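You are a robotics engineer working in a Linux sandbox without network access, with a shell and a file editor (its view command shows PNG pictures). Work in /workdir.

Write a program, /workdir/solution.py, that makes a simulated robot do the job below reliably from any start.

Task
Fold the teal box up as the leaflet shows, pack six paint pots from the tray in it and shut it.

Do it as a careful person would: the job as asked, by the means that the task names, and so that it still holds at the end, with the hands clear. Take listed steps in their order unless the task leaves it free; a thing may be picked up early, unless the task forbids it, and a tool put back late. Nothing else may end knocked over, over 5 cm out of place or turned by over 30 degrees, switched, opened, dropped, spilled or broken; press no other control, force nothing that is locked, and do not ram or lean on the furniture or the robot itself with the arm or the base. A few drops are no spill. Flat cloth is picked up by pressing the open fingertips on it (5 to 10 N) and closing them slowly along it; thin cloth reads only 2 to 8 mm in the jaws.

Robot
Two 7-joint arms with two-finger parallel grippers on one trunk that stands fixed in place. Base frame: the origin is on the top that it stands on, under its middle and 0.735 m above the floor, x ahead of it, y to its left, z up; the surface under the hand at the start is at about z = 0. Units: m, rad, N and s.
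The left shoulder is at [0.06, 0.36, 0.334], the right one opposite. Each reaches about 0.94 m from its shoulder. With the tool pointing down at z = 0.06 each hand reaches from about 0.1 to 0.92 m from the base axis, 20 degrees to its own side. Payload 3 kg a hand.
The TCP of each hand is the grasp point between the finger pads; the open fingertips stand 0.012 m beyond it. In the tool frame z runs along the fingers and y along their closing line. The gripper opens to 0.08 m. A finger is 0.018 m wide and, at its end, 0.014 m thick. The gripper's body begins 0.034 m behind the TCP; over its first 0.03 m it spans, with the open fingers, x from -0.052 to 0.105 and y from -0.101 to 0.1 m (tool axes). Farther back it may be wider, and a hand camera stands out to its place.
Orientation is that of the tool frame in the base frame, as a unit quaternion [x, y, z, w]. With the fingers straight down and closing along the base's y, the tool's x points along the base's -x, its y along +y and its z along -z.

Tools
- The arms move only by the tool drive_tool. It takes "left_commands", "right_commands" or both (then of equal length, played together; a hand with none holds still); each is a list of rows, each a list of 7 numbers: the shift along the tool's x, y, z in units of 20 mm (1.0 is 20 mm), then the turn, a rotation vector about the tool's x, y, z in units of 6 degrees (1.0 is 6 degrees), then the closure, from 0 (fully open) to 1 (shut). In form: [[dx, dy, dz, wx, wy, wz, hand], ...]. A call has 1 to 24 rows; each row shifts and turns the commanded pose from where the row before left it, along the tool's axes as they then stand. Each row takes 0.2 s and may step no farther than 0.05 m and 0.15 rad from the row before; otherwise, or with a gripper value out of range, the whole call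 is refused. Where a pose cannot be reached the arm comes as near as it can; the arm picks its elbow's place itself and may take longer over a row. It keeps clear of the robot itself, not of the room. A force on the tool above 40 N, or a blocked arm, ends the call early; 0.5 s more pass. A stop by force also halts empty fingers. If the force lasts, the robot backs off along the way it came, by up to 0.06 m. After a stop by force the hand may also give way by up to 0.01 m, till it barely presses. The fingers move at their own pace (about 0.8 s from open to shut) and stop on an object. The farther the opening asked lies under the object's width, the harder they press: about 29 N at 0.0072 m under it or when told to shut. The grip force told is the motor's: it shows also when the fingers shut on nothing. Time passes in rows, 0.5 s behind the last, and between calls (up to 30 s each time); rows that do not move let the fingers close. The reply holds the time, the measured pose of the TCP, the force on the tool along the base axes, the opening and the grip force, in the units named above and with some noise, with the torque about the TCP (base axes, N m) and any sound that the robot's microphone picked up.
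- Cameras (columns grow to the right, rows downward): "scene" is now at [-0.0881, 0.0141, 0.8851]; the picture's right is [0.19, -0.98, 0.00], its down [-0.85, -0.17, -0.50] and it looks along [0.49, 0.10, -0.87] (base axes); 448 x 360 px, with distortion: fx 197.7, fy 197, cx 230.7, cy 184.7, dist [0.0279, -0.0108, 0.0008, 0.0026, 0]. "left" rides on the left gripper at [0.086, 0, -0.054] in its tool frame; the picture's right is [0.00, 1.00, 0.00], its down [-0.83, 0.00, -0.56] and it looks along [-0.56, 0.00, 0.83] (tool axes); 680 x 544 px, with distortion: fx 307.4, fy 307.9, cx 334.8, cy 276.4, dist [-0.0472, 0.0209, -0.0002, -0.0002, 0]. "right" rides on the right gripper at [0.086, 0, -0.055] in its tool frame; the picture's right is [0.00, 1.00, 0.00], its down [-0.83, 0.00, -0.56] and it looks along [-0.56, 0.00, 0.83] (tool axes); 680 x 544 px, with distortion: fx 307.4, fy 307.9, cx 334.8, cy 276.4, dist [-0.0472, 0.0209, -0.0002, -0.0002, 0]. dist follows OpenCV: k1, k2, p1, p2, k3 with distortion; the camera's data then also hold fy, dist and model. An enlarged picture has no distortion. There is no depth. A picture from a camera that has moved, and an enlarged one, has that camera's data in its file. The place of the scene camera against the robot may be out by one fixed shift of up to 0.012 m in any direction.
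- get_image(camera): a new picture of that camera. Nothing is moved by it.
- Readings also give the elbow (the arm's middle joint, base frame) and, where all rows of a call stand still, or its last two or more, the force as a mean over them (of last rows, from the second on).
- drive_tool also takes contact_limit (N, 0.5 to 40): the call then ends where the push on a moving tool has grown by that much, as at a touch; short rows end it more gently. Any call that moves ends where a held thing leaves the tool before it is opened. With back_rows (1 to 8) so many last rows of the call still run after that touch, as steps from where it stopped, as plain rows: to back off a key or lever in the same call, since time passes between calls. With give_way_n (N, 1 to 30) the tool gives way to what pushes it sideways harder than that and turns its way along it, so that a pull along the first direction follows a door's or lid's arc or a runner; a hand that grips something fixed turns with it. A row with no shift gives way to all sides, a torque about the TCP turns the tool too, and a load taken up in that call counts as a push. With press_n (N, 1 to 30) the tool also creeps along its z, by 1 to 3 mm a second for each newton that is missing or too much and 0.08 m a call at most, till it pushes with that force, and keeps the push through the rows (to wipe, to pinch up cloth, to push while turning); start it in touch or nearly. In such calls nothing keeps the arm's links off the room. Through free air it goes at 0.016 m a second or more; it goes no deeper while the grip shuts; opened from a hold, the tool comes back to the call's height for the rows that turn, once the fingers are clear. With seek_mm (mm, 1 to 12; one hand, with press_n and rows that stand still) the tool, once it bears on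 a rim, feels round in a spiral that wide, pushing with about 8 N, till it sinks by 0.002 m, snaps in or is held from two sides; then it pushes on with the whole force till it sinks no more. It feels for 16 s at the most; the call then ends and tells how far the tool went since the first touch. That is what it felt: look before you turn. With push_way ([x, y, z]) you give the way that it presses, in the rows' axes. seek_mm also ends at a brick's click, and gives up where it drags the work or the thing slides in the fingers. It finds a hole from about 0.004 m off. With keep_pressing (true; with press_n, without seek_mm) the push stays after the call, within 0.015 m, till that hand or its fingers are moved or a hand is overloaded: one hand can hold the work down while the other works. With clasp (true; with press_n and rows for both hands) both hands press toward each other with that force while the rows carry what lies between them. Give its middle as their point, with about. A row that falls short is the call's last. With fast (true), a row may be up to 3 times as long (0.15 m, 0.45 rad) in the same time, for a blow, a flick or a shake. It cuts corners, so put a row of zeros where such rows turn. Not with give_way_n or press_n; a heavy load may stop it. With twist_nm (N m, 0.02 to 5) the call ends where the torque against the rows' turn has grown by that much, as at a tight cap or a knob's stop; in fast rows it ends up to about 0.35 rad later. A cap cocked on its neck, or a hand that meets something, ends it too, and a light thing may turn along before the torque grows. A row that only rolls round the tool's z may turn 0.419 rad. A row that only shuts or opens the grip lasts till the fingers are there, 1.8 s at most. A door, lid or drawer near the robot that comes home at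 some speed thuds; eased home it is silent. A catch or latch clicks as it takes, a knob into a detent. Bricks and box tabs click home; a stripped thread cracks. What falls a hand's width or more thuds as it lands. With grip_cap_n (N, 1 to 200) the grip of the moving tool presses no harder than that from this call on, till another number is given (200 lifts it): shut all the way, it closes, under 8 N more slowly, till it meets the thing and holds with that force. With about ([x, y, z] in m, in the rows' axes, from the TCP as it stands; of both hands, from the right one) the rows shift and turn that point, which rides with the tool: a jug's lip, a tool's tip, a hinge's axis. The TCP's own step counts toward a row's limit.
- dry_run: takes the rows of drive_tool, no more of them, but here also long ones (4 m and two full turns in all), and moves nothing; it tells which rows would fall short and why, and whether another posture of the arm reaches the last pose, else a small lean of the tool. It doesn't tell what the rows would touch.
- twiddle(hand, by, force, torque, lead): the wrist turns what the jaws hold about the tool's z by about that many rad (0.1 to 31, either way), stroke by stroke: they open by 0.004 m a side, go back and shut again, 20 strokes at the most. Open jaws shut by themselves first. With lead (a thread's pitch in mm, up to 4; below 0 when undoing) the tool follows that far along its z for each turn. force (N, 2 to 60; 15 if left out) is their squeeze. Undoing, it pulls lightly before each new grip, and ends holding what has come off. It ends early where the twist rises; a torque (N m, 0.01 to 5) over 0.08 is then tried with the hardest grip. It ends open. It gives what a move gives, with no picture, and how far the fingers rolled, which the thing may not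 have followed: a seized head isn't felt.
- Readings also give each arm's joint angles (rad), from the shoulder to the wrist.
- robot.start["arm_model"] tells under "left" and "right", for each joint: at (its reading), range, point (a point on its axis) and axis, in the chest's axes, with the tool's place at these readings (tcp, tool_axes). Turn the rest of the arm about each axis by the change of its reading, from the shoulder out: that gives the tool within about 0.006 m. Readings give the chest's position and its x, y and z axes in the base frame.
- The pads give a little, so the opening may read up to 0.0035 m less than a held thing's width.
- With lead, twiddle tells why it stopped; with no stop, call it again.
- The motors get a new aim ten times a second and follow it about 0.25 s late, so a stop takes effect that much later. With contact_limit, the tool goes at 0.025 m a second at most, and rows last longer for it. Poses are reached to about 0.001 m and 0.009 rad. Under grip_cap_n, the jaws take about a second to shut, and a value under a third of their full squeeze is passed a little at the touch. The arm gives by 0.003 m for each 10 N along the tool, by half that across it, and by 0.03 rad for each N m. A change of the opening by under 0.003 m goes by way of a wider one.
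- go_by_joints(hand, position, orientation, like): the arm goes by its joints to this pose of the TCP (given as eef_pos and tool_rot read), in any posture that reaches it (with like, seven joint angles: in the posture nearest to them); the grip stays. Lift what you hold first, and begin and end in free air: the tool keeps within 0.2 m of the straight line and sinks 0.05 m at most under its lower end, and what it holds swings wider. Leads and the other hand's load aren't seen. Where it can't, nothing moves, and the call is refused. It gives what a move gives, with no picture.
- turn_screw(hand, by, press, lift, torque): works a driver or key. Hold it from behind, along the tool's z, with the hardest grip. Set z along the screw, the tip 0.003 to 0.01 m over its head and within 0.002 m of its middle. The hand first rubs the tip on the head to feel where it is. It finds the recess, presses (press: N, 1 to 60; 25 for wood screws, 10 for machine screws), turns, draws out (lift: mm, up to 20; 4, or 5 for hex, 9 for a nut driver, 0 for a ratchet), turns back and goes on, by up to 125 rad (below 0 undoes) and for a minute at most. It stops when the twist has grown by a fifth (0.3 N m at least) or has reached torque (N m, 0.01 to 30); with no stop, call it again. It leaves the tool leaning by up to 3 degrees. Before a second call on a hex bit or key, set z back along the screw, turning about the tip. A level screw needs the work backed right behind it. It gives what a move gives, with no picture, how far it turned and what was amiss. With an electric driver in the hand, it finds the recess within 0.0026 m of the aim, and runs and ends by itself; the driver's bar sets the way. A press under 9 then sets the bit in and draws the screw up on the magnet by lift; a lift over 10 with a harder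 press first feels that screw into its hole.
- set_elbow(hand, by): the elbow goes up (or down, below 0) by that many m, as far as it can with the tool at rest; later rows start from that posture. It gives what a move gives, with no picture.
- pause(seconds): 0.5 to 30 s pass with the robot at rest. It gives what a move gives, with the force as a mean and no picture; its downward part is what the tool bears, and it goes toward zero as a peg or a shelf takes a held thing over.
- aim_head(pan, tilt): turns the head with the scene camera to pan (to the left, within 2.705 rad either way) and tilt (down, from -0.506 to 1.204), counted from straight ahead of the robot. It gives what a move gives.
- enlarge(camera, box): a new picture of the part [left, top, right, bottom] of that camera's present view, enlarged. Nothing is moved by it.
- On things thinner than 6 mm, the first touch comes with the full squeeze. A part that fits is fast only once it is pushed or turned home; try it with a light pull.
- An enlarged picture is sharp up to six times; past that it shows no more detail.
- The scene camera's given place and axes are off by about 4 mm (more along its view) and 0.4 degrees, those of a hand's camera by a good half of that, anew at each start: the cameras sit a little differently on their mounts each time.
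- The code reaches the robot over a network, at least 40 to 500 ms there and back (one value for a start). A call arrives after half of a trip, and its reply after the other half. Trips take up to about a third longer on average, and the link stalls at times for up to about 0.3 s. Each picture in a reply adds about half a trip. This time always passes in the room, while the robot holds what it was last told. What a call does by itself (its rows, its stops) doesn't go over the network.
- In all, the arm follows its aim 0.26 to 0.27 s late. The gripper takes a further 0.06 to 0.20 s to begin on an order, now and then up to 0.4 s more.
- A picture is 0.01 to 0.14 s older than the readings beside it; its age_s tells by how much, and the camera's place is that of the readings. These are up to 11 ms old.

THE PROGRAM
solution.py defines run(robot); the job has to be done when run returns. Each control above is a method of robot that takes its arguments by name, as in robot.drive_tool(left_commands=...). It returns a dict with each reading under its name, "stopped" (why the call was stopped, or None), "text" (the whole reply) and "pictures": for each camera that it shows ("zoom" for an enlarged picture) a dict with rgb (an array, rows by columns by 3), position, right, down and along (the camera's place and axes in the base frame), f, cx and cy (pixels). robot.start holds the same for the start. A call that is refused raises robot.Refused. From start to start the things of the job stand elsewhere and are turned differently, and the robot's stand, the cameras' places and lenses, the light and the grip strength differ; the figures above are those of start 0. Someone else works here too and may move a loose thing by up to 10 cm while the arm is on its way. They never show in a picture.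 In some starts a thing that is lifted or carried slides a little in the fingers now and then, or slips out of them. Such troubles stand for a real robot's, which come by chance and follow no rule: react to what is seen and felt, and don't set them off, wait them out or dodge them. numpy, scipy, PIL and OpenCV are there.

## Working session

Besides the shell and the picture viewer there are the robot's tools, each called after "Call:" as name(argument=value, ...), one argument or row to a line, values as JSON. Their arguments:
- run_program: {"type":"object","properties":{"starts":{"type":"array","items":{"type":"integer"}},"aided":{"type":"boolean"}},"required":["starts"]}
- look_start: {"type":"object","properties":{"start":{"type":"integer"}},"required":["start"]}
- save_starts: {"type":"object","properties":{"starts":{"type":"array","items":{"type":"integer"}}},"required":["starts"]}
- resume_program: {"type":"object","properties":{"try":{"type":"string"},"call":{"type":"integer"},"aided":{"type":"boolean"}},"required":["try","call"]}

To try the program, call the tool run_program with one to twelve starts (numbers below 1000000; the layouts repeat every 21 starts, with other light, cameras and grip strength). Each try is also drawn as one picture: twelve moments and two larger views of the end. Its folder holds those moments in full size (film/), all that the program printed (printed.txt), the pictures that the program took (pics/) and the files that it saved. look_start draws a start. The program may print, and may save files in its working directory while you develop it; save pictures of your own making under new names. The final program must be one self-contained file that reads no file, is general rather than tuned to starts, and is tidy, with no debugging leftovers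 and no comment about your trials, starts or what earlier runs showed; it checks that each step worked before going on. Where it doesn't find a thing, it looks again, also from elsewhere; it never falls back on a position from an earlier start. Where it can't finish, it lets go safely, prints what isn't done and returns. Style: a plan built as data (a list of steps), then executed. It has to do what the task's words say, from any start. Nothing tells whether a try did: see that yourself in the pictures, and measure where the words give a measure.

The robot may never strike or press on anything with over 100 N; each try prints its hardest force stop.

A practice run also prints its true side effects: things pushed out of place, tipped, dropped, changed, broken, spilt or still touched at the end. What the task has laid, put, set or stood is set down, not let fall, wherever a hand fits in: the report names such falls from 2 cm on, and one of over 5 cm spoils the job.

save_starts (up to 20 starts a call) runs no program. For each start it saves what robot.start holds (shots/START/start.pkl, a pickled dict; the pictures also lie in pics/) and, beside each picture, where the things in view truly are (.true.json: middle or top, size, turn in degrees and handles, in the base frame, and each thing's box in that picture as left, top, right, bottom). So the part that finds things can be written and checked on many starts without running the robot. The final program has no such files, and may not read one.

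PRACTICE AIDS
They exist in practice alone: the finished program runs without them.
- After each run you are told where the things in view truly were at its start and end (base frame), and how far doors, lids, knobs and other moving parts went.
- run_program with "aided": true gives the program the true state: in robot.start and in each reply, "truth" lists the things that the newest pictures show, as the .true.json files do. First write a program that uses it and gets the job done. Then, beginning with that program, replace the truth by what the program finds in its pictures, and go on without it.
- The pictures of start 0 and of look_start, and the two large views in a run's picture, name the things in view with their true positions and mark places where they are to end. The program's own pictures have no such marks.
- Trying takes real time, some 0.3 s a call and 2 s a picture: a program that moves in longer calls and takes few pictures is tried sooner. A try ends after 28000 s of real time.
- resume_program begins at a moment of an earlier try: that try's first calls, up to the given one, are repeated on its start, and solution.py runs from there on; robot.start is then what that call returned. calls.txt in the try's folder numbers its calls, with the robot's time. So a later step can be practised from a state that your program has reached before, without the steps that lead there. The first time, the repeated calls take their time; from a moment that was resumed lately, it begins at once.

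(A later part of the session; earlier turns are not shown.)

```bash
cd /workdir; cat src/10_util.py src/50_rig.py src/30_box.py; cat dev/latch.py dev/harness.py
```

```text
"""Fold the teal mailer box, pack the six paint pots in it and shut it.

One hand holds the card down while the other folds it. The job is the list PLAN at the end of this file.
Each step offers many ways of doing it, a planner picks one that both arms can reach, and the result is
checked before the next step begins. Lengths in the box's or the tool's own frame are mm, all others m.
"""
import itertools
import re
from collections import namedtuple

import cv2
import numpy as np
from scipy import linalg, ndimage, optimize, spatial
from scipy.sparse import csgraph
from scipy.spatial.transform import Rotation

MM = 0.001
X, Y, UP = np.eye(3)
HANDS = ("left", "right")
OTHER = {"left": "right", "right": "left"}


class Failed(Exception):
    """A step did not have the result it should have."""


def unit(v):
    v = np.asarray(v, float)
    return v / np.linalg.norm(v, axis=-1, keepdims=True)


def length(v):
    return np.sqrt(np.einsum("...i,...i", v, v))


def turn(axis, degrees):
    """Rotation matrix about a unit axis; a stack of them for an array of angles."""
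    K = np.array([[0, -axis[2], axis[1]], [axis[2], 0, -axis[0]], [-axis[1], axis[0], 0]])
    angle = np.radians(np.asarray(degrees, float))[..., None, None]
    return np.eye(3) + np.sin(angle) * K + (1 - np.cos(angle)) * (K @ K)


def heading(degrees):
    return turn(UP, degrees) @ X


def bearing(v):
    return np.degrees(np.arctan2(v[1], v[0]))


def wrap(degrees):
    return (degrees + 180) % 360 - 180


def pointing_down(closing, lean=(0, 0, 0)):
    """Tool axes with the closing line on the given bearing and the wrist leaning by a vector of degrees."""
    y = heading(closing)
    tilt = Rotation.from_rotvec(np.cross(UP, lean), degrees=True).as_matrix()
    return tilt @ np.column_stack([np.cross(y, -UP), y, -UP])


def block_distance(points, low, high):
    """Signed distance from points to an axis-parallel block."""
    out = np.maximum(low - points, points - high)
    return length(np.maximum(out, 0)) + np.minimum(np.maximum(np.maximum(out[..., 0], out[..., 1]), out[..., 2]), 0)


# ---------------------------------------------------------------- driving the robot

class Rig:
    """Turns tool poses into the robot's rows, and keeps track of what each hand was last told."""

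    def __init__(self, robot):
        self.robot, self.now, self.heard = robot, robot.start, ""
        self.aim = {hand: self.pose(hand) for hand in HANDS}
        self.gap = {hand: min(self.opening(hand), WIDE_OPEN) for hand in HANDS}

    def pose(self, hand):
        return np.array(self.now[hand + "_eef_pos"]), Rotation.from_quat(self.now[hand + "_tool_rot"]).as_matrix()

    def joints(self, hand):
        return np.array(self.now[hand + "_joint angles"])

    def force(self, hand):
        return np.array(self.now.get(hand + "_mean force", self.now[hand + "_force"]))

    def opening(self, hand):
        return self.now[hand + "_opening"] / MM

    def squeezes(self, hand):
        return self.opening(hand) > max(self.gap[hand], 0.5) + 1 and self.now[hand + "_grip_force"] > 5

    def take(self, reply, may_stop=False):
        self.now = reply
        self.heard += str(reply.get("heard", ""))
        if reply["stopped"]:
            self.aim = {hand: self.pose(hand) for hand in HANDS}
            if not may_stop:
                raise Failed(reply["stopped"])

    def row(self, hand, shift=(0, 0, 0), rotation=(0, 0, 0)):
        closure = np.clip(1 - self.gap[hand] / WIDE_OPEN, 0, 1)
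        return [float(v) for v in (*np.divide(shift, 0.02), *np.degrees(rotation) / 6, closure)]

    def send(self, hand, rows, may_stop=False, **options):
        for i in range(0, len(rows), 24):
            self.take(self.robot.drive_tool(**{hand + "_commands": rows[i:i + 24]}, **options),
                      may_stop or "contact_limit" in options)
            if self.now["stopped"]:
                return
        if "press_n" in options:
            self.aim[hand] = self.pose(hand)
        self.check_aim(hand)

    def drive(self, hand, ways, rest=0, **options):
        rows = []
        for way in ways:
            p, R = self.aim[hand]
            self.aim[hand], self.gap[hand] = (way.p, way.R), way.gap
            rotation = Rotation.from_matrix(R.T @ way.R).as_rotvec()
            n = int(np.ceil(max(length(way.p - p) / (0.2 * way.speed), length(rotation) / 0.12, 0.5)))
            rows += [self.row(hand, (way.p - p) / n @ R @ Rotation.from_rotvec(rotation * i / n).as_matrix(), rotation / n)
                     for i in range(n)]
        try:
            self.send(hand, rows + [self.row(hand)] * rest, **options)
        except Failed as stop:
            if not (self.gap[hand] and "left the tool" in str(stop)):       # card may slide out of jaws that are ajar
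                raise
            passed = np.argmin([length(way.p - self.aim[hand][0]) for way in ways])
            self.drive(hand, ways[passed + 1:] or ways[-1:], rest, **options)

    def reaches(self, plans):
        """Whether the robot agrees that each hand gets through its ways, one hand after the other."""
        rows = {hand + "_commands": [] for hand in plans}
        for hand, ways in plans.items():
            for (p, R, *_), way in zip([self.aim[hand]] + ways, ways):
                step = (way.p - p) @ R, Rotation.from_matrix(R.T @ way.R).as_rotvec()
                for each in plans:
                    rows[each + "_commands"].append(self.row(each, *step) if each == hand else self.row(each))
        misses = re.findall(r"short by ([\d.]+) m and ([\d.]+) rad", self.robot.dry_run(**rows)["text"])
        return all(float(metres) < 0.002 and float(radians) < 0.04 for metres, radians in misses)

    def shift(self, hand, by, speed=0.12, **options):
        p, R = self.aim[hand]
        self.drive(hand, [Way(p + by, R, self.gap[hand], speed, None)], **options)

    def lift(self, hand, to):
        """Go straight up to a height from a pose in which the arm may be bent by its own push."""
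        p, R = self.aim[hand]
        count = int(np.ceil((to - p[2]) / 0.024))
        if count > 0:
            self.take(self.robot.drive_tool(**{hand + "_commands": [self.row(hand, (to - p[2]) / count * UP @ R)] * count}))
            self.aim[hand] = self.pose(hand)

    def grip(self, hand, gap, **options):
        self.gap[hand] = gap
        self.send(hand, [self.row(hand)], **options)

    def downward(self, hand):
        return [float(v) for v in -UP @ self.aim[hand][1]]

    def press(self, hand, newtons):
        for may_stop in (True, True, False):
            self.send(hand, [self.row(hand)] * 3, may_stop, press_n=newtons, push_way=self.downward(hand), keep_pressing=True)
            if not self.now["stopped"]:
                return

    def bear(self, hand, gap, newtons, shift=np.zeros(3), rotation=np.zeros(3), count=8):
        """Keep a hard push on while the jaws go to a gap and the tool moves a little. A stop only ends this one push."""
        self.gap[hand], R = gap, self.aim[hand][1]
        options = {"press_n": newtons, "keep_pressing": True} if newtons else {}
        rows = [self.row(hand, shift @ R / count, rotation @ R / count)] * count
        self.take(self.robot.drive_tool(**{hand + "_commands": rows}, **options), may_stop=True)
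        self.aim[hand] = self.pose(hand)

    def swing(self, hand, arm, q):
        """Go to a posture by the joints; False if the robot will not."""
        (p,), (R,) = arm.tool_pose(q[None])
        try:
            self.take(self.robot.go_by_joints(hand=hand, position=p.tolist(), like=q.tolist(),
                                              orientation=Rotation.from_matrix(R).as_quat().tolist()))
        except self.robot.Refused:
            return False
        self.aim[hand] = p, R
        self.check_aim(hand)
        return True

    def check_aim(self, hand):
        if length(self.pose(hand)[0] - self.aim[hand][0]) > 0.014:
            self.aim[hand] = self.pose(hand)
            raise Failed(f"the {hand} hand fell short of its aim")


# ---------------------------------------------------------------- the box and the things around it
# Box frame: origin under the middle of the base, x to the right side, y toward the lid.

CARD = 3.2
INSIDE = np.array([82.4, 68.4])             # half the room between the folded walls
RIM_Y, RIM_HEIGHT = -73.3, 54.5             # top of the folded front wall
POTS, POT_RADIUS, POT_HEIGHT, TRAY_FLOOR = 6, 19, 27, 4
LID_HEIGHT = (TRAY_FLOOR + POT_HEIGHT) * MM
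TRAY_SIZE = np.array([0.22, 0.15, 0.012])
LEAFLET_SIZE, LEAFLET_SLANT = np.array([0.42, 0.193, 0.265]), 0.14
TABLE_LEFT = 0.5                            # beyond this y the card may overhang the table
SQUARE = np.array([(-1, -1, 0), (1, -1, 0), (1, 1, 0), (-1, 1, 0)])
TABLE_CORNERS = (0.22, 0.07, 0) + SQUARE * (0.36, 0.48, 0)      # of the part of the table that is searched
PLACE_SCALE = np.array([1, 1, 0.003])       # makes a turn of the box comparable with a shift

Panel = namedtuple("Panel", "parent hinge out reach outline")


def cut_blank():
    """The panels as they lie flat: the middle of each hinge, the way out to the free edge and the outline."""
    panels = {}

    def add(name, parent, hinge, out, outline):
        outline = np.array([(*corner, CARD / 2) for corner in outline])
        hinge, out = np.array([*hinge, CARD / 2]), np.array([*out, 0.0])
        panels[name] = Panel(parent, hinge, out, ((outline - hinge) @ out).max(), outline)

    def across(name, parent, out, half):
        add(name, parent, (0, half[0][1]), (0, out), half + [(-x, y) for x, y in half[::-1]])

    across("base", None, 1, [(84, -76.5), (84, 76.5)])
    across("front wall", "base", -1, [(84, -76.5), (84, -127.5)])
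    across("wall top", "front wall", -1, [(84, -127.5), (82, -134)])
    across("inner wall", "wall top", -1, [(80, -134), (77.5, -182)])
    across("back wall", "base", 1, [(83.5, 76.5), (83.5, 127.5)])
    across("lid", "back wall", 1, [(79.5, 127.5), (79.5, 270.5)])
    across("lid flap", "lid", 1, [(73, 270.5), (62, 312.5)])
    wing = [(79.5, 133), (88, 135), (97, 142), (107, 156), (114, 167), (121.5, 182), (121.5, 247), (79.5, 263)]
    ear = [(87, 73.2), (87, 131), (123, 131), (132.5, 112), (132.5, 73.2)]
    for side, sx in (("left", -1), ("right", 1)):
        add(f"{side} side", "base", (84 * sx, 0), (sx, 0),
            [(sx * x, y) for x, y in ((84, -73.2), (134.5, -73.2), (134.5, 73.2), (84, 73.2))])
        add(f"{side} lid wing", "lid", (79.5 * sx, 214.5), (sx, 0), [(sx * x, y) for x, y in wing])
        for end, sy in (("front", -1), ("back", 1)):
            add(f"{side} {end} ear", f"{side} side", (84 * sx, 73.2 * sy), (0, sy), [(sx * x, sy * y) for x, y in ear])
    return panels


PANELS = cut_blank()


def along_outline(outline, spacing):
    return np.concatenate([np.linspace(a, b, int(np.ceil(length(b - a) / spacing)), endpoint=False)
                           for a, b in zip(outline, np.roll(outline, -1, 0))])


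def cover(outline):
    middle = outline.mean(0)
    return np.concatenate([along_outline(middle + (outline - middle) * scale, spacing)
                           for scale, spacing in ((1, 8), (0.6, 15), (0.25, 20))])


PANEL_POINTS = {name: cover(panel.outline) for name, panel in PANELS.items()}

# A tool pose to pass. If it names the states that the box may then be in, the planner checks it.
Way = namedtuple("Way", "p R gap speed folds", defaults=(0, 0.12, None))


class Box:
    """Where the box lies and how far each crease is folded, in degrees."""

    def __init__(self, x, y, yaw, folds=None):
        self.place = np.array([x, y, yaw], float)
        self.origin, self.axes = np.array([x, y, 0.0]), turn(UP, yaw)
        self.folds = dict(folds or {})

    def moved(self, place):
        return Box(*place, self.folds)

    def folded(self, folds):
        return Box(*self.place, {**self.folds, **folds})

    def world(self, points):
        return self.origin + np.asarray(points) * MM @ self.axes.T

    def local(self, points):
        return (points - self.origin) @ self.axes / MM

    def placed(self, ways):
        return [way._replace(p=self.world(way.p), R=self.axes @ way.R) for way in ways]

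    def frames(self):
        frames = {}
        for name, panel in PANELS.items():
            R, t = frames.get(panel.parent, (np.eye(3), np.zeros(3)))
            turned = R @ turn((panel.out[1], -panel.out[0], 0), self.folds.get(name, 0))
            frames[name] = turned, R @ panel.hinge + t - turned @ panel.hinge
        return frames

    def points(self):
        frames = self.frames()
        return self.world(np.concatenate([p @ frames[name][0].T + frames[name][1] for name, p in PANEL_POINTS.items()]))

    def gone(self, other):
        """How far the farthest corner of the blank has to go to lie as the other does."""
        ends = [(x, y, 0) for x in (-84, 84) for y in (-182, 312)]
        return length(self.world(ends) - other.world(ends)).max()

    def holds(self, pot):
        return (abs(self.local(pot)[:2]) < INSIDE).all()

    def raised_points(self):
        points = self.points()
        return points[points[:, 2] > 2 * CARD * MM]


def post_distance(points, x, y, radius, top):
    return np.maximum(np.hypot(points[..., 0] - x, points[..., 1] - y) - radius, points[..., 2] - top)


def in_frame(points, place):
    return (points - (place[0], place[1], 0)) @ turn(UP, place[2])


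class Room:
    """All that is to be kept clear of besides the box. Places are (x, y, yaw)."""

    def __init__(self, shoulders):
        self.shoulders = shoulders
        self.leaflet = None             # middle of its lower edge, its x along that edge and its y to its back
        self.tray = None
        self.pots = []                  # middles of their lids

    def robot_distance(self, points):
        parts = [post_distance(points, -0.015, 0, 0.03, 2), post_distance(points, 0, 0, 0.052, 0.08),
                 block_distance(points, (-0.09, -0.032, 0.06), (0.075, 0.032, 0.105))]
        for x, y, z in self.shoulders:
            parts += [post_distance(points, x, y, 0.072, z - 0.1),
                      block_distance(points, (x - 0.155, y - 0.095, -1), (x - 0.02, y + 0.095, 0.09))]
        return np.min(parts, axis=0)

    def leaflet_distance(self, points):
        if self.leaflet is None:
            return block_distance(points, (0.3, -2, -1), (2, 2, LEAFLET_SIZE[2]))
        p = in_frame(points, self.leaflet)
        width, depth, height = LEAFLET_SIZE
        return np.maximum(block_distance(p, (-width / 2, 0, -1), (width / 2, depth, height)),
                          p @ unit((0, -height, LEAFLET_SLANT)))

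    def tray_distance(self, points):
        return block_distance(in_frame(points, self.tray), -TRAY_SIZE * (0.5, 0.5, 100), TRAY_SIZE * (0.5, 0.5, 1))

    def bounds_distance(self, points):
        """The arms keep off the far wall, under its shelf and over whatever lies beyond the right arm."""
        return np.min([0.74 - points[..., 0], block_distance(points, (0.46, -2, 0.69), (2, 2, 2)),
                       block_distance(points, (0.14, -2, -1), (2, -0.33, 0.05))], axis=0)

    def distance(self, points):
        return np.min([self.robot_distance(points), self.leaflet_distance(points), self.bounds_distance(points)], axis=0)

    def card_distance(self, points, passing=False):
        """Flat card can pass under the robot's feet, though it cannot be worked on there."""
        robot = np.where(passing & (points[..., 2] < 2 * CARD * MM), 1, self.robot_distance(points))
        return np.min([robot, self.leaflet_distance(points), self.bounds_distance(points), self.tray_distance(points)], axis=0)

    def settle(self, box):
        """The nearest place at which the box has room around it."""
        def faults(change):
            crowding = np.maximum(0.035 - self.card_distance(box.moved(box.place + change / PLACE_SCALE).points()[::3]), 0)
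            return np.append(change, 2 * length(crowding))

        return box.place + optimize.least_squares(faults, np.zeros(3), x_scale=0.01, max_nfev=25).x / PLACE_SCALE

    def slide(self, box, goal, count=12):
        """Places by which the box gets to a goal on the table, on a short way that keeps off the things around."""
        points = box.local(box.points())[::3] * MM

        def places(inner):
            return np.vstack([box.place, inner.reshape(-1, 3) / PLACE_SCALE, goal])

        def faults(inner):
            all_places = places(inner)
            cloud = points @ inverse(turn(UP, all_places[:, 2])) + (all_places * (1, 1, 0))[:, None]
            crowding = length(np.maximum(0.014 - self.card_distance(cloud, passing=True), 0))
            return np.append(np.diff(all_places * PLACE_SCALE, axis=0), 2 * crowding)

        straight = np.linspace(box.place, goal, count + 1)[1:-1] * PLACE_SCALE
        return places(optimize.least_squares(faults, straight.ravel(), x_scale=0.01, max_nfev=25).x)

    def handy_spot(self, near, spare):
        """The free place for a pot on the tray that is nearest to a point."""
        grid = np.array(list(itertools.product(np.linspace(-0.07, 0.07, 15), (-0.035, 0, 0.035), [0])))
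        spots = grid @ turn(UP, self.tray[2]).T + (*self.tray[:2], LID_HEIGHT)
        return min(spots, key=lambda spot: length(spot - near) + sum(length(spot - pot) < 0.06 for pot in self.pots if pot is not spare))

    def pot_points(self, spare=None):
        rim = heading(np.arange(0, 360, 24)) * (POT_RADIUS - CARD / 2) * MM - CARD / 2 * MM * UP
        return np.concatenate([np.zeros((0, 3))] + [pot + rim for pot in self.pots if pot is not spare])
exec(open('/workdir/dev/env.py').read())
def show(run,maxn=30,skip=0):
    R=recs(run); S=dict(eval(l) for l in open(glob.glob('runs/'+run+'*')[0]+'/states.txt')) if os.path.exists(glob.glob('runs/'+run+'*')[0]+'/states.txt') else {}
    n0=min([n for n in R if R[n][0]=="drive_tool" and R[n][1].get("grip_cap_n",200)<100] or [0])-5
    F={}; k=0; b=None
    for n in sorted(R):
        name,kw,r=R[n]
        if not isinstance(r,dict): continue
        for t in r.get('truth') or []:
            if 'now' in t: F[t['name'][9:]]=t['now']
            if t['name']=='teal box': b=Box(*t['centre'][:2],t['yaw'])
        if n<n0 or name!='drive_tool': continue
        k+=1
        if k>maxn: break
        if k<=skip: continue
        h='left' if 'left_commands' in kw else 'right'; f=np.array(r.get(h+'_mean force',r[h+'_force']))@b.axes; p=b.local(np.array(r[h+'_eef_pos']))
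        print(n,h[0],'p%s'%kw.get('press_n',''),'%.0f %.1f %.1f'%tuple(p),'F%.0f %.0f'%tuple(f[1:]),'o%.1f g%.0f'%(r[h+'_opening']*1e3,r[h+'_grip_force']),'|',*['%.0f'%F.get(x,-1) for x in ('front wall','wall top','inner wall','left side','right side','left front ear','right front ear')],r.get('heard',''),'STOP' if r['stopped'] else '')
        if 'click' in str(r.get('heard','')): break
if __name__=='__main__':
    show(sys.argv[1],*map(int,sys.argv[2:]))


# ---- dev harness
import pickle,os,time,traceback
np.set_printoptions(suppress=True,precision=3,linewidth=200)
MOM=False; _LOG=None; T0=time.time()
def log(*a):
    global _LOG
    if _LOG is None: _LOG=open('log.txt','w')
    print(*a,file=_LOG,flush=True)
SHORT={n:''.join(w[0] for w in n.split()).upper() for n in PANELS}; SHORT.update({'lid':'LID','lid flap':'FLAP'})
class Spy:
    def __init__(s,robot,start): s.r=robot; s.start=start; s.Refused=robot.Refused; s.n=N0; s.job=None
    def __getattr__(s,name):
        def call(**kw):
            s.n+=1; j=s.job
            try: r=getattr(s.r,name)(**kw)
            except s.Refused as e:
                pickle.dump((s.n,name,kw,str(e)),open('rec.pkl','ab')); log(s.n,'REFUSED',name,e); s.n-=1; raise
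            pickle.dump((s.n,name,kw,{k:v for k,v in r.items() if k!='pictures'}),open('rec.pkl','ab'))
            if 'truth' in r and j: j.eat(r['truth'])
            if r.get('pictures') and j: j.npics+=1
            if name=='dry_run' and 'short' in r['text']: log('   DRY',r['text'][:200])
            if name in('drive_tool','go_by_joints') and j and j.box:
                h=kw.get('hand') or ('left' if 'left_commands' in kw else 'right'); B=j.box.axes
                f=lambda h:np.round(np.array(r.get(h+'_mean force',r[h+'_force']))@B,1)
                ex=[l for l in r['text'].split('\n') if not l.startswith(('time','left_','right_','chest','head','left joints','right joints','stops so'))]
                if name=='go_by_joints': log('%d t%.0f %s swing dq=%.2f'%(s.n,r['time'],h[0],abs(np.array(r[h+'_joint angles'])-kw['like']).max()),*ex)
                else: log('%d t%.0f %s'%(s.n,r['time'],h[0]),np.round(j.box.local(np.array(r[h+'_eef_pos'])),1),'F',f(h),'M',np.round(np.array(r.get(h+'_mean moment',r[h+'_moment']))@B,2) if MOM else '','o%.1f'%(r[h+'_opening']*1000),'h%.0f'%f(OTHER[h])[2],*ex)
            return r
        return call
class TruthJob(Job):
    true=None; step=-1; npics=0; tpots=[]
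    def __init__(s,robot):
        st=dict(robot.start)
        if 'arm_model' not in st: st['arm_model']=MODEL
        if 'left_eef_pos' not in st: st.update(robot.pause(seconds=0.5))
        global STATE,N0
        if STATES: _,N0,STATE=min(STATES,key=lambda x:abs(x[0]-st['time']))
        s.spy=Spy(robot,st); super().__init__(s.spy); s.spy.job=s; s.shown={}
        if STATE:
            s.box=Box(*STATE['place'],STATE['folds']); s.room.leaflet=np.array(STATE['leaflet']); s.room.tray=np.array(STATE['tray']); s.room.pots=[np.array(p) for p in STATE['pots']]
            if 'mounts' in STATE: s.eyes.mounts=np.array(STATE['mounts']); s.eyes.knowledge=np.array(STATE['knowledge'])
            s.overview=s.view('scene')
        find=s.eyes.find_box
        def find_box(box,views,spread,changed=()):
            pickle.dump(dict(call=s.spy.n,step=s.step,place=box.place,folds=box.folds,views=[v.rec for v in views],spread=spread,changed=changed,mounts=s.eyes.mounts,knowledge=s.eyes.knowledge,true=s.true and (s.true.place,dict(s.true.folds))),open('looks.pkl','ab'))
            return find(box,views,spread,changed)
        s.eyes.find_box=find_box
    def eat(s,T):
        T=T or []; got=False
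        for t in T:
            if t['name']=='teal box': s.true=Box(*t['centre'][:2],t['yaw'],s.true.folds if s.true else {}); s.tilt=t['tilt']; got=True
            if t['name']=='paint pot':
                p=np.r_[t['centre'][:2],t['foot_top_z'][1]]; s.tpots=[q for q in s.tpots if length(q-p)>0.03]+[p]
                if t['tilt']>5: log('POT TILT %s %s'%(t['centre'],t['tilt']))
        for t in T:
            if s.true and t['name'][9:] in PANELS and 'now' in t: s.true.folds[t['name'][9:]]=t['now']
        if got:
            F=s.true.frames(); A=[np.zeros(3)]; B=[s.true.origin]; p0=s.true.place
            for n,t in {t['name'][9:]:t for t in T if 'pivot' in t and t['name'][9:] in PANELS}.items():
                h=PANELS[n].hinge*((109.25/84,1,1) if 'ear' in n else 1); a=F[n][0]@h+F[n][1]
                if length((s.true.world(a)-t['pivot'])[:2])<0.004: A.append(a); B.append(t['pivot'])
            s.true=s.true.moved(optimize.least_squares(lambda p:np.r_[(Box(*p).world(A)-B)[:,:2].ravel()/MM,p[2]-p0[2]],p0,x_scale=[MM,MM,1]).x)
    def view(s,camera,around=None):
        v=super().view(camera,around); v.rec=(camera,s.npics-1,{h:s.rig.joints(h) for h in HANDS},{h:s.rig.opening(h) for h in HANDS}); return v
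    def believe(s,fit,*folds):
        ok=super().believe(fit,*folds); g=fit.sighting; b=g.box; t=s.true; out=[]
        for n in FOLDS:
            a=b.folds[n]; e=a-t.folds.get(n,0) if t else 0
            if abs(a-s.shown.get(n,0))>3 or abs(e)>6 or n in folds: out.append('%s=%.0f'%(SHORT[n],a)+('(%+.0f)'%e if abs(e)>2 else '')); s.shown[n]=a
        log('    V%d'%s.spy.n,'' if ok else 'UNSURE','a%.2f n%d d%.1f'%(g.agreement,len(g.met),fit.doubt/MM),np.round(b.place*(1000,1000,1)),'e%s'%np.round([*t.local(b.origin)[:2],wrap(b.place[2]-t.place[2])],1) if t else '',*out,'tilt%d'%s.tilt if t and s.tilt else '')
        return ok
    def see_pots(s,views,believed):
        ok=super().see_pots(views,believed)
        log('    pots',ok,np.round(s.box.local(np.array(s.room.pots).reshape(-1,3))[:,:2]).astype(int).tolist(),np.round([min(length((p-q)[:2]) for q in s.tpots)/MM for p in s.room.pots],1) if s.tpots else '')
        return ok
    def begin(s,*options):
        for o in options:
            w=o.path.legs[:2][-1][0]; R=w.R
            log('  opt %s c%.2f p%s cam%.0f lean%s gap%d'%(o.hand[0],o.cost,np.round(w.p[:2]),bearing(R[:,0]),np.round(np.degrees(-R[:2,2])),w.gap))
        ok=super().begin(*options)
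        if not ok: log('  NOBEGIN')
        return ok
    def better_place(s,*a):
        log('  BETTER?'); p=super().better_place(*a); log('  BETTER',p); return p
    def mark(s,tag):
        log('==',tag,'call',s.spy.n,'real %.0f cpu %.0f'%(time.time()-T0,time.process_time()))
        with open('states.txt','a') as f: print(repr((s.spy.n,dict(place=s.box.place.tolist(),folds={k:float(v) for k,v in s.box.folds.items()},leaflet=s.room.leaflet.tolist(),tray=s.room.tray.tolist(),pots=[p.tolist() for p in s.room.pots],mounts=s.eyes.mounts.tolist(),knowledge=s.eyes.knowledge.tolist()))),file=f)
    def steps(s,a,b=None):
        for s.step,st in list(enumerate(PLAN))[a:b]:
            if not s.attempt(st): log('GAVE UP'); s.attempt(Step('let go','withdraw')); return
            s.mark('%d %s'%(s.step,st.title))
    def park(s): s.let_go(); assert s.travel([(h,s.planner.parked[h],0) for h in HANDS])
_print=print
def print(*a,**k):
    if not k: log('!!',*a)
    _print(*a,**k)
def run(robot):
    try: main(TruthJob(robot))
    except Exception: log(traceback.format_exc()[-500:])
```

```bash
cd /workdir; cat src/70_moves.py src/90_plan.py
```

```text
# ---------------------------------------------------------------- the ways to make each move

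AS_IT_IS = [{}]
HOVER = 85                      # height of the fingertips between moves
SKIM = 0.7                      # their height over the table when they catch a flat edge
DRAG_SPEED = 0.01               # m/s at which flat card slides without chattering
EAR_TURN = 143                  # degrees to which pinching jaws can turn an ear
POT_GRASP = 12                  # how far they reach down a pot
POT_RELEASE = 45                # the gap to which they open inside the box
POT_CARRY = 95                  # height of a pot's lid on its way into the box
PACKING = [(-27, 39, 160), (-51, 2, 110), (-6, 1, 46), (-30, -36, 167), (40, 19, 120), (30, -24, 15)]


def spring_back(degrees):
    """Where a crease comes to rest after it was folded so far."""
    return max(0.0, 0.6 * (degrees - 15))


def above(p, height=HOVER + TIP):
    return np.array([p[0], p[1], height])


def lean_cost(lean):
    return 0.5 * (length(lean) / 30) ** 2


def hold_paths(area, states, rng, height=CARD, count=1500):
    """A fingertip presses somewhere on a rectangle of level card, clear of the panels in all the given states."""
    paths = []
    for _ in range(count):
        spot = np.append(rng.uniform(*area), height)
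        lean = heading(rng.uniform(0, 360)) * rng.uniform(0, 32)
        R = pointing_down(rng.uniform(0, 360), lean)
        gap = WIDE_OPEN if abs(R[2, 1]) > 0.1 and rng.random() < 0.5 else 0
        p = spot - fingertip(R, -UP, gap)
        down = [Way(above(p, p[2] + HOVER), R, gap, folds=AS_IT_IS), Way(p + 30 * UP, R, gap, folds=AS_IT_IS),
                Way(p + 10 * UP, R, gap), Way(p + 3 * UP, R, gap, 0.02)]
        paths.append(Path([down, [Way(p, R, gap, folds=states)]], lean_cost(lean), False))
    return paths


def view_paths(middle, closing):
    """The hand hovers high over a spot, turned to about a given bearing, for its camera's sake."""
    return [Path([[Way(above(middle + (x, y, 0), 190), pointing_down(closing + skew), folds=AS_IT_IS)]],
                 np.hypot(x, y) / 100 + abs(skew) / 50, False)
            for x, y, skew in itertools.product(range(-120, 121, 40), range(-120, 121, 40), (-20, 0, 20))]


def brace_paths(box):
    """The two fingertips come down on the two back ears and close, which draws both sides upright."""
    paths = []
    y = 73.2 + 45 * np.cos(np.radians(np.mean([box.folds[side + " back ear"] for side in HANDS])))
    for half, lean in itertools.product((0, 180), (0, 8, 15, 22, 30)):
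        R = pointing_down(half, lean * Y)

        def at(z, gap, **more):
            return Way(np.array([0, y, z]) - TIP * R[:, 2], R, gap, **more)

        down = [at(HOVER, 80, folds=AS_IT_IS), at(63, 80)] + [at(z, gap, speed=0.012) for z, gap in np.linspace((54, 80), (41, 42), 10)]
        paths.append(Path([down, [at(43, 42, folds=AS_IT_IS)]], lean_cost(2 * lean * Y)))
    return paths


def on_arc(panel, angle, radius, along, under):
    """A point at a radius from a flat-lying hinge, so far under the middle plane of the panel folded by angle."""
    R = turn(np.cross(panel.out, UP), angle)
    return panel.hinge + along * np.cross(panel.out, UP) + R @ (radius * panel.out - under * UP)


def facing(panel, skews, side_leans, out_leans):
    """Tool axes whose closing line points about across a hinge, each with its cost."""
    for half, skew, side, out in itertools.product((0, 180), skews, side_leans, out_leans):
        lean = side * np.cross(panel.out, UP) + out * panel.out
        yield pointing_down(bearing(panel.out) + half + skew, lean), lean_cost(lean) + 0.2 * bool(skew)


def places_along(name):
    return (-55, -25, 0, 25, 55) if "side" in name else (-15, 0, 15)


def pry_paths(name, to=65, bite=8):
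    """A fingertip bites the free edge of a flat panel and leads it up around its hinge."""
    panel, paths = PANELS[name], []
    for (R, cost), along in itertools.product(facing(panel, (0,), (0, -15, 15, -28, 28), (0,)), places_along(name)):
        edge = fingertip(R, -panel.out - 0.5 * UP)
        under = CARD / 2 - SKIM - edge[2] + fingertip(R, -UP)[2]
        low, free = (on_arc(panel, a, panel.reach + r, along, under) - edge for a, r in ((0, 7), (to - 15, 12)))
        down = [Way(above(low), R, folds=AS_IT_IS), Way(low + 10 * UP, R), Way(low + 3.5 * UP, R, 0, 0.02)]
        lift = [Way(on_arc(panel, a, panel.reach - bite, along, under) - edge, R, 0, 0.04 if a else 0.012,
                    [{name: a}] if a == to else None) for a in np.linspace(0, to, 10)]
        leave = [Way(free, R, 0, 0.05), Way(above(free), R, folds=AS_IT_IS)]
        paths.append(Path([down, [Way(low, R, 0, 0.005, AS_IT_IS)], lift[:1], lift[1:], leave], cost + (along / 80) ** 2))
    return paths


def sweep_paths(box, name, to):
    """A fingertip gets behind a half-raised panel, folds it well past upright and lets it come back."""
    panel, start, paths = PANELS[name], box.folds[name], []
    for (R, cost), along in itertools.product(facing(panel, (0, 45, 90, 135), (0, -22, 22), (0, 15)), places_along(name)):
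        edge = fingertip(R, -panel.out - UP)

        def at(angle):
            if angle >= 90:
                return on_arc(panel, angle, panel.reach - 10, along, CARD / 2) - edge
            p = on_arc(panel, angle, panel.reach, along, CARD / 2) - 10 * UP - edge
            return above(p, max(p[2], CARD - fingertip(R, -UP)[2]))

        first, last = at(start) + 14 * panel.out, at(spring_back(to) - 12)
        down = [Way(above(first), R, folds=AS_IT_IS), Way(first + 8 * UP, R), Way(first, R, 0, 0.02, AS_IT_IS)]
        fold = [Way(at(a), R, 0, 0.05 if i < 11 else 0.015, [{name: a}] if i in (6, 12) else None)
                for i, a in enumerate(np.linspace(start, to, 13))]
        back = [Way(at(a), R, 0, 0.06) for a in np.linspace(to, spring_back(to) - 12, 6)[1:]]
        paths.append(Path([down, fold, back, [Way(above(last + 10 * panel.out), R)]], cost))
    return paths


def ear_paths(box, name, to=EAR_TURN):
    """The jaws pinch an upright ear from above and turn it around its hinge."""
    panel, paths = PANELS[name], []
    start, rest = box.folds.get(name, 0), spring_back(to)
    for half, lean in itertools.product((0, 180), (0, -12, 12)):
        def at(angle, gap, height=28, **more):
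            R = turn(UP, angle * np.sign(panel.hinge[0] * panel.hinge[1]))
            tool = R @ pointing_down(half, lean * panel.out)
            return Way(above(panel.hinge + 46 * R @ panel.out, height) - TIP * tool[:, 2], tool, gap, **more)

        down = [at(start, 56, HOVER, folds=AS_IT_IS), at(start, 56, folds=AS_IT_IS)]
        fold = [at(a, 0, folds=[{name: a}] if i % 4 == 3 else None) for i, a in enumerate(np.linspace(start, to, 25)[1:])]
        back = [at(a, 0) for a in np.linspace(to, rest, 11)[1:]]
        paths.append(Path([down, fold + back, [at(rest, 24, HOVER, folds=[{name: rest}])]], lean_cost(lean * X)))
    return paths


def clamp_paths(box, name):
    """The open jaws straddle a side and clamp its back ear flat against it, so that the ear stays in for good."""
    panel, paths = PANELS[name], []
    behind = panel.hinge[1] + panel.reach * max(np.cos(np.radians(box.folds[name])), 0) + 22
    for half, lean in itertools.product((0, 180), (0, -15, 15, -28, 28)):
        R = pointing_down(half, lean * Y)

        def at(y, gap, z=30, **more):
            return Way(np.array([panel.hinge[0], y, z]) - TIP * R[:, 2], R, gap, **more)

        down = [at(behind, 78, z, folds=AS_IT_IS) for z in (HOVER, 30)]
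        fold = [at(y, gap, speed=0.05) for y, gap in ((58, 78), (52, 66), (47, 54), (43, 42), (40, 30), (38, 20), (38, 11))]
        fold[-1] = fold[-1]._replace(folds=[{name: 170}])
        paths.append(Path([down, fold, fold[-2::-1] + [at(88, 78), at(88, 78, HOVER, folds=AS_IT_IS)]], lean_cost(lean * Y)))
    return paths


def rolled(*degrees):
    return dict(zip(("front wall", "wall top", "inner wall"), degrees))


FRONT_UP = [    # leading edge of the fingertip (y, z) and the folds of the front's three creases
    (-180, 12, (0, 0, 25)), (-163, 38, (6, 6, 40)), (-138, 61, (20, 10, 50)), (-118, 70, (30, 10, 58)),
    (-100, 77, (45, 10, 58)), (-77, 80, (62, 10, 58)), (-55, 78, (78, 10, 58)), (-37, 73, (91, 10, 58))]
ROLL_OVER = [   # tip of the inner finger's pad (y, z), gap between the pads and the folds
    (-152, 66, 36, (31, 0, 42)), (-114, 80, 36, (51, 4, 58)), (-72, 80, 36, (75, 8, 66)), (-54, 70, 36, (88, 9, 72)),
    (-46, 58, 40, (91, 11, 82)), (-46, 48, 40, (91, 13, 100)), (-50, 42, 34, (91, 16, 110)), (-60, 42, 21, (91, 22, 118)),
    (-72, 42, 0, (91, 35, 124))]


def front_paths():
    """A fingertip gets behind the raised inner wall and pushes the whole front up against the ears."""
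    paths = []
    for (R, cost), x in itertools.product(facing(PANELS["front wall"], (0, 90), (0, -15, 15), (0, 12, 24)), (-15, 0, 15)):
        def at(y, z, **more):
            return Way(np.array([x, y, z]) - fingertip(R, Y - UP), R, **more)

        down = [at(-196, z, folds=AS_IT_IS) for z in (HOVER, 10)]
        push = [at(y, z, speed=0.05, folds=[rolled(*folds)] if i % 2 else None) for i, (y, z, folds) in enumerate(FRONT_UP)]
        paths.append(Path([down, push, [at(-70, 84, speed=0.07), at(-140, 84, speed=0.07), at(-150, 115, folds=AS_IT_IS)]], cost))
    return paths


def roll_paths():
    """One finger pushes the inner wall over the ears and down, while the other backs the front wall."""
    paths = []
    for (R, cost), x in itertools.product(facing(PANELS["front wall"], (0,), (0,), (0,)), (-12, 0, 12)):
        def at(y, z, gap, **more):
            return Way(np.array([x, y - gap / 2, z]) - TIP * R[:, 2], R, gap, **more)

        down = [at(-185, z, 36, folds=AS_IT_IS) for z in (110, 56)]
        over = [at(y, z, gap, speed=0.04 if i < 3 else 0.02, folds=None if i % 3 else [rolled(*folds)])
                for i, (y, z, gap, folds) in enumerate(ROLL_OVER)]
        paths.append(Path([down, over, [at(-55, HOVER, 36, folds=[rolled(90, 88, 92)])]], cost + abs(x) / 100))
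    return paths


def raise_paths(to=68):
    """The jaws pinch a standing wing and swing the lid up around the foot of the back wall."""
    paths, hinge = [], PANELS["back wall"].hinge
    for x, y, half, lean in itertools.product((-79.5, 79.5), (200, 220), (0, 180), (26, 34, 42)):
        tool = pointing_down(half, lean * Y)

        def at(angle, gap, back=0, **more):
            R = turn(X, angle)
            return Way(hinge + R @ ((x, y, 33) - back * tool[:, 2] - hinge), R @ tool, gap, 0.08, **more)

        rest = spring_back(to)
        down = [at(0, 40, back, folds=AS_IT_IS) for back in (70, 0)]
        up = [at(a, 0, folds=[{"back wall": a}] if i % 6 == 5 else None) for i, a in enumerate(np.linspace(0, to, 19)[1:])]
        back = [at(a, 0) for a in np.linspace(to, rest, 9)[1:]]
        paths.append(Path([down, up + back, [at(rest, 30, 70, folds=[{"back wall": rest}])]], abs(lean - 34) / 40))
    return paths


# Swing of the lid from flat (0) to shut (180), the rear fingertip's distance from its end, lean, gap and the flap's fold.
LID_OVER = [(20, 7, 50, 80, 59), (50, 17, 47, 80, 59), (65, 24, 42, 80, 59), (80, 28, 34, 80, 59), (92, 30, 27, 80, 59),
            (104, 30, 20, 80, 59), (116, 30, 15, 80, 59), (128, 30, 12, 80, 59), (142, 30, 9, 80, 59), (156, 30, 6, 80, 59)]
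FLAP_IN = [(156, 40, 6, 64, 59), (156, 40, -2, 64, 59), (156, 39, -7, 58, 72), (157, 38, -11, 51, 85),
           (157, 37, -14, 42, 98), (158, 36, -16, 33, 112), (162, 36, -20, 33, 112), (166, 35, -23, 33, 110)]
LID_DOWN = [(168, 33, -10, 56, 100), (172, 33, 0, 56, 97), (176, 33, 4, 56, 94), (179.5, 33, 4, 56, 90)]


def lid_folds(swing, flap):
    """How a swing of the lid is shared between its two creases."""
    back = np.interp(swing, (0, 30, 85, 115, 180), (0, 30, 76, 89, 90))
    return {"back wall": back, "lid": swing - back, "lid flap": flap}


def steady_paths(rng, count=1200):
    """A fingertip presses on an end of the front wall, from outside so that the lid and its flap can come down."""
    paths, states = [], [lid_folds(row[0], row[-1]) for row in FLAP_IN[1::2]]
    for _ in range(count):
        side = rng.choice((-1, 1))
        lean = heading(side * rng.uniform(20, 90) - 90) * rng.uniform(20, 55)
        R = pointing_down(rng.uniform(0, 360), lean)
        p = np.array([side * 78, RIM_Y, RIM_HEIGHT]) - fingertip(R, -UP)
        down = [Way(p + 60 * UP, R, folds=AS_IT_IS), Way(p + 10 * UP, R), Way(p + 3 * UP, R, 0, 0.02)]
        paths.append(Path([down, [Way(p + 7 * UP, R, folds=states)]], lean_cost(lean / 2), False))
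    return paths


def shut_paths(box):
    """The rear finger pushes the lid over and down, and the front finger tucks the flap in behind the front wall."""
    paths, start = [], box.folds["back wall"] + box.folds.get("lid", 0)
    swings = np.linspace(start, LID_OVER[-1][0], 13)
    rows = np.column_stack([swings] + [np.interp(swings, *np.array(LID_OVER).T[[0, k]]) for k in range(1, 5)])
    for x, half, side in itertools.product((-40, -20, 0, 20, 40), (90, 270), (0, -10, 10, -20, 20)):
        def at(swing, back, lean, gap, flap, off=(0, 0, 0), speed=0.07, checked=False):
            R, t = Box(0, 0, 0, lid_folds(swing, flap)).frames()["lid"]
            tool = turn(X, -lean) @ pointing_down(half, side * X)
            along = R @ Y if swing > 90 - lean else turn(X, -lean) @ UP
            tip = R @ (x, 270.5, 0) + t - back * along + off
            p = tip - TIP * tool[:, 2] - gap / 2 * tool[:, 1] * np.sign(tool[1, 1])
            return Way(p, tool, gap, speed, [lid_folds(swing, flap)] if checked else None)

        down = [at(*rows[0], off=off, checked=True) for off in ((0, 40, 80), (0, 30, 10), (0, 8, -4))]
        over = [at(*row, checked=i % 4 == 0) for i, row in enumerate(rows)]
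        tuck, shut = ([at(*row, speed=0.02, checked=row is table[-1]) for row in table] for table in (FLAP_IN, LID_DOWN))
        leave = [at(*LID_DOWN[-1], off=(0, 0, 60), checked=True)]
        paths.append(Path([down, over, tuck, shut, leave], lean_cost(2 * side * X) + abs(x) / 200))
    return paths


def next_spot(packed, rng):
    """Where the next pot goes and the jaws' bearing there, in the roomiest packing of all that are still to come."""
    jaws, tips = corners(finger_blocks(POT_RELEASE)) * (1, 1, 0), finger_blocks(POT_RELEASE)[[0, 3]]

    def gaps(spots):
        places, found = [np.append(place[:2], 0) for place in packed], []
        for x, y, closing in spots.reshape(-1, 3):
            place, R = np.array([x, y, 0]), turn(UP, closing - 90)
            others = np.reshape(places, (-1, 3)) - place
            found += [INSIDE - abs(place + jaws @ R.T).max(0)[:2], INSIDE - POT_RADIUS - 8 - abs(place[:2]),
                      length(others) - 2 * POT_RADIUS - 1, *(block_distance(others @ R, *tip) - POT_RADIUS for tip in tips)]
            places.append(place)
        return np.concatenate(found)

    def improved(spots):
        return optimize.minimize(lambda v: -v[-1], np.append(spots, 0), method="SLSQP", options={"maxiter": 30, "ftol": 0.01},
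                                 constraints={"type": "ineq", "fun": lambda v: gaps(v[:-1]) - v[-1]}).x[:-1]

    best = improved(PACKING[len(packed):])
    for _ in range(15):
        if gaps(best).min() < 2:
            guess = rng.uniform((-50, -38, 0), (50, 38, 180), (POTS - len(packed), 3))
            best = max(best, improved(guess), key=lambda spots: gaps(spots).min())
    return best[:3]


def pot_paths(lid, goal, bearings, leans=(0, -10, 10)):
    """The jaws take a pot by its lid, lift it just over the walls and set it down, turned to one of some bearings."""
    paths = []
    for take, put, lean, gap in itertools.product(range(0, 360, 20), bearings, leans, (60, 48)):
        def at(top, closing, gap, speed=0.12, folds=AS_IT_IS):
            R = pointing_down(closing) @ turn(Y, lean)
            return Way(top - (POT_GRASP + 8) * UP - (TIP + 8) * R[:, 2], R, gap, speed, folds)

        start, end, twist = above(lid, POT_CARRY), above(goal, POT_CARRY), wrap(put - take)
        across = [at(start + s * (end - start), take + s * twist, 2 * POT_RADIUS) for s in (0, 0.33, 0.67, 1)]
        paths.append(Path([[at(start, take, gap), at(lid, take, gap, 0.06)],
                           across + [at(goal + 10 * UP, put, 2 * POT_RADIUS, 0.06, None)],
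                           [at(goal, put, POT_RELEASE, 0.01)], [at(end, put, POT_RELEASE, folds=None)]],
                          abs(lean) / 20 + abs(twist) / 400 + (60 - gap) / 12, False))
    return paths


def taken_along(boxes, way):
    """A tool pose that goes along with the box to each of its later places, in the frame of the first."""
    return [way._replace(p=boxes[0].local(box.world(way.p)), R=boxes[0].axes.T @ box.axes @ way.R) for box in boxes[1:]]


def drag_paths(boxes, rng, count=500):
    """Both open fingertips press on flat card and take it through a series of places.

    The table rubs at the corners of the panel pressed on, so the card turns along best under tips near those.
    """
    first, last = boxes[0], boxes[-1]
    flat = [PANELS[name].outline[:, :2] for name, (R, _) in first.frames().items() if R[2, 2] > 0.999 and len(PANELS[name].outline) == 4]
    low, high = np.array([np.sort(outline, axis=0)[1:3] for outline in flat]).swapaxes(0, 1)
    twist, paths = np.radians(abs(last.place[2] - first.place[2])), []
    while len(paths) < count:
        R, p = pointing_down(rng.uniform(0, 360)), np.append(rng.uniform(low.min(0), high.max(0)), CARD)
        tips = p + np.outer((-1, 1), R[:, 1]) * (WIDE_OPEN + FINGER_THICKNESS) / 2
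        inside = np.minimum(tips[:, None, :2] - low, high - tips[:, None, :2]).min(2)
        if inside.max(1).min() < 12:
            continue
        on = inside.argmax(1)
        spread = ((tips[:, :2] - low[on]) * (high[on] - tips[:, :2])).sum(1) * twist ** 2
        slip = np.mean(spread / (spread + (length(last.world(tips) - first.world(tips)) / MM) ** 2 + 1))
        lean = rng.choice((-7, 7, -20, 20))
        R = R @ turn(Y, lean)
        p = p - fingertip(R, -UP)
        down = [Way(above(p), R, WIDE_OPEN, folds=AS_IT_IS), Way(p + 10 * UP, R, WIDE_OPEN),
                Way(p + 3 * UP, R, WIDE_OPEN, 0.02, AS_IT_IS)]
        along = taken_along(boxes, Way(p, R, WIDE_OPEN, DRAG_SPEED, AS_IT_IS))
        paths.append(Path([down, along, taken_along(boxes, down[0])[-1:]], 5 * slip + lean_cost(lean * X), False))
    return paths


def carry_paths(boxes):
    """The jaws pinch a standing wall and slide the box through a series of places."""
    first, paths = boxes[0], []
    walls = [PANELS[name] for name in ("left side", "right side") if first.folds.get(name, 0) > 55]
    if first.folds.get("wall top", 0) > 70:
        walls.append(PANELS["front wall"]._replace(hinge=-73.2 * Y))
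    for wall, along in itertools.product(walls, (-30, 0, 30)):
        for R, cost in facing(wall, (0,), (0, -18, 18), (0,)):
            p = above(wall.hinge + along * np.cross(wall.out, UP), 28) - TIP * R[:, 2]
            down = [Way(q, R, 56, folds=AS_IT_IS) for q in (above(p), p)]
            slide = taken_along(boxes, Way(p, R, 0, 0.07, AS_IT_IS))
            paths.append(Path([down, slide, taken_along(boxes, Way(above(p), R, 40, folds=AS_IT_IS))[-1:]], cost))
    return paths


# ---------------------------------------------------------------- the plan

Step = namedtuple("Step", "title action args", defaults=((),))

PLAN = [
    Step("find the box, the pots and the leaflet", "survey"),
    Step("measure the blank from close by", "calibrate", (90, 270)),
    Step("bring the blank within reach of both hands", "bring", (0.30, 0.19, -15)),
    Step("measure the blank from several sides", "calibrate", (0, 90, 180, 270)),
    Step("fold up the left side", "fold_up", ("left side", 142, ((-55, -35), (30, 35)), ((-20, -62), (65, 62)))),
    Step("fold up the right side", "fold_up", ("right side", 142, ((-30, -35), (55, 35)), ((-60, -62), (20, 62)))),
    Step("turn in the left front ear", "turn_ear", ("left front ear",)),
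    Step("turn in the right front ear", "turn_ear", ("right front ear",)),
    Step("bring the back ears and the front within reach", "bring", (0.355, 0.20, -2)),
    Step("turn in the left back ear", "turn_ear", ("left back ear",)),
    Step("turn in the right back ear", "turn_ear", ("right back ear",)),
    Step("lift the edge of the inner wall", "pry", ("inner wall", ((-40, -40), (40, 120)))),
    Step("raise the front wall", "raise_front"),
    Step("roll the inner wall over the ears and click its tabs in", "roll_in"),
    Step("bring the lid within reach", "bring", (0.225, 0.095, -42)),
    Step("fold up the right wing", "fold_up", ("right lid wing", 170, *[((-60, 150), (20, 250))] * 2)),
    Step("fold up the left wing", "fold_up", ("left lid wing", 170, *[((-20, 150), (60, 250))] * 2)),
    Step("fold up the flap", "fold_up", ("lid flap", 115, *[((-45, 135), (45, 225))] * 2)),
    Step("bring the box between the arms", "bring", (0.37, 0.12, -2)),
    Step("crease the left back ear", "clamp_ear", ("left back ear",)),
    Step("crease the right back ear", "clamp_ear", ("right back ear",)),
    Step("raise the back wall", "raise_lid"),
    *(Step(f"pack pot {count}", "pack", (count,)) for count in range(1, POTS + 1)),
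    Step("shut the lid", "shut"),
    Step("take the hands away and see that the box stays shut", "finish"),
]


def run(robot):
    job = Job(robot)
    for index, step in enumerate(PLAN):
        if not job.attempt(step):
            job.attempt(Step("let go", "withdraw"))
            print("Not done:", "; ".join(step.title for step in PLAN[index:]))
            return
    print("The box is folded, packed and shut.")
```

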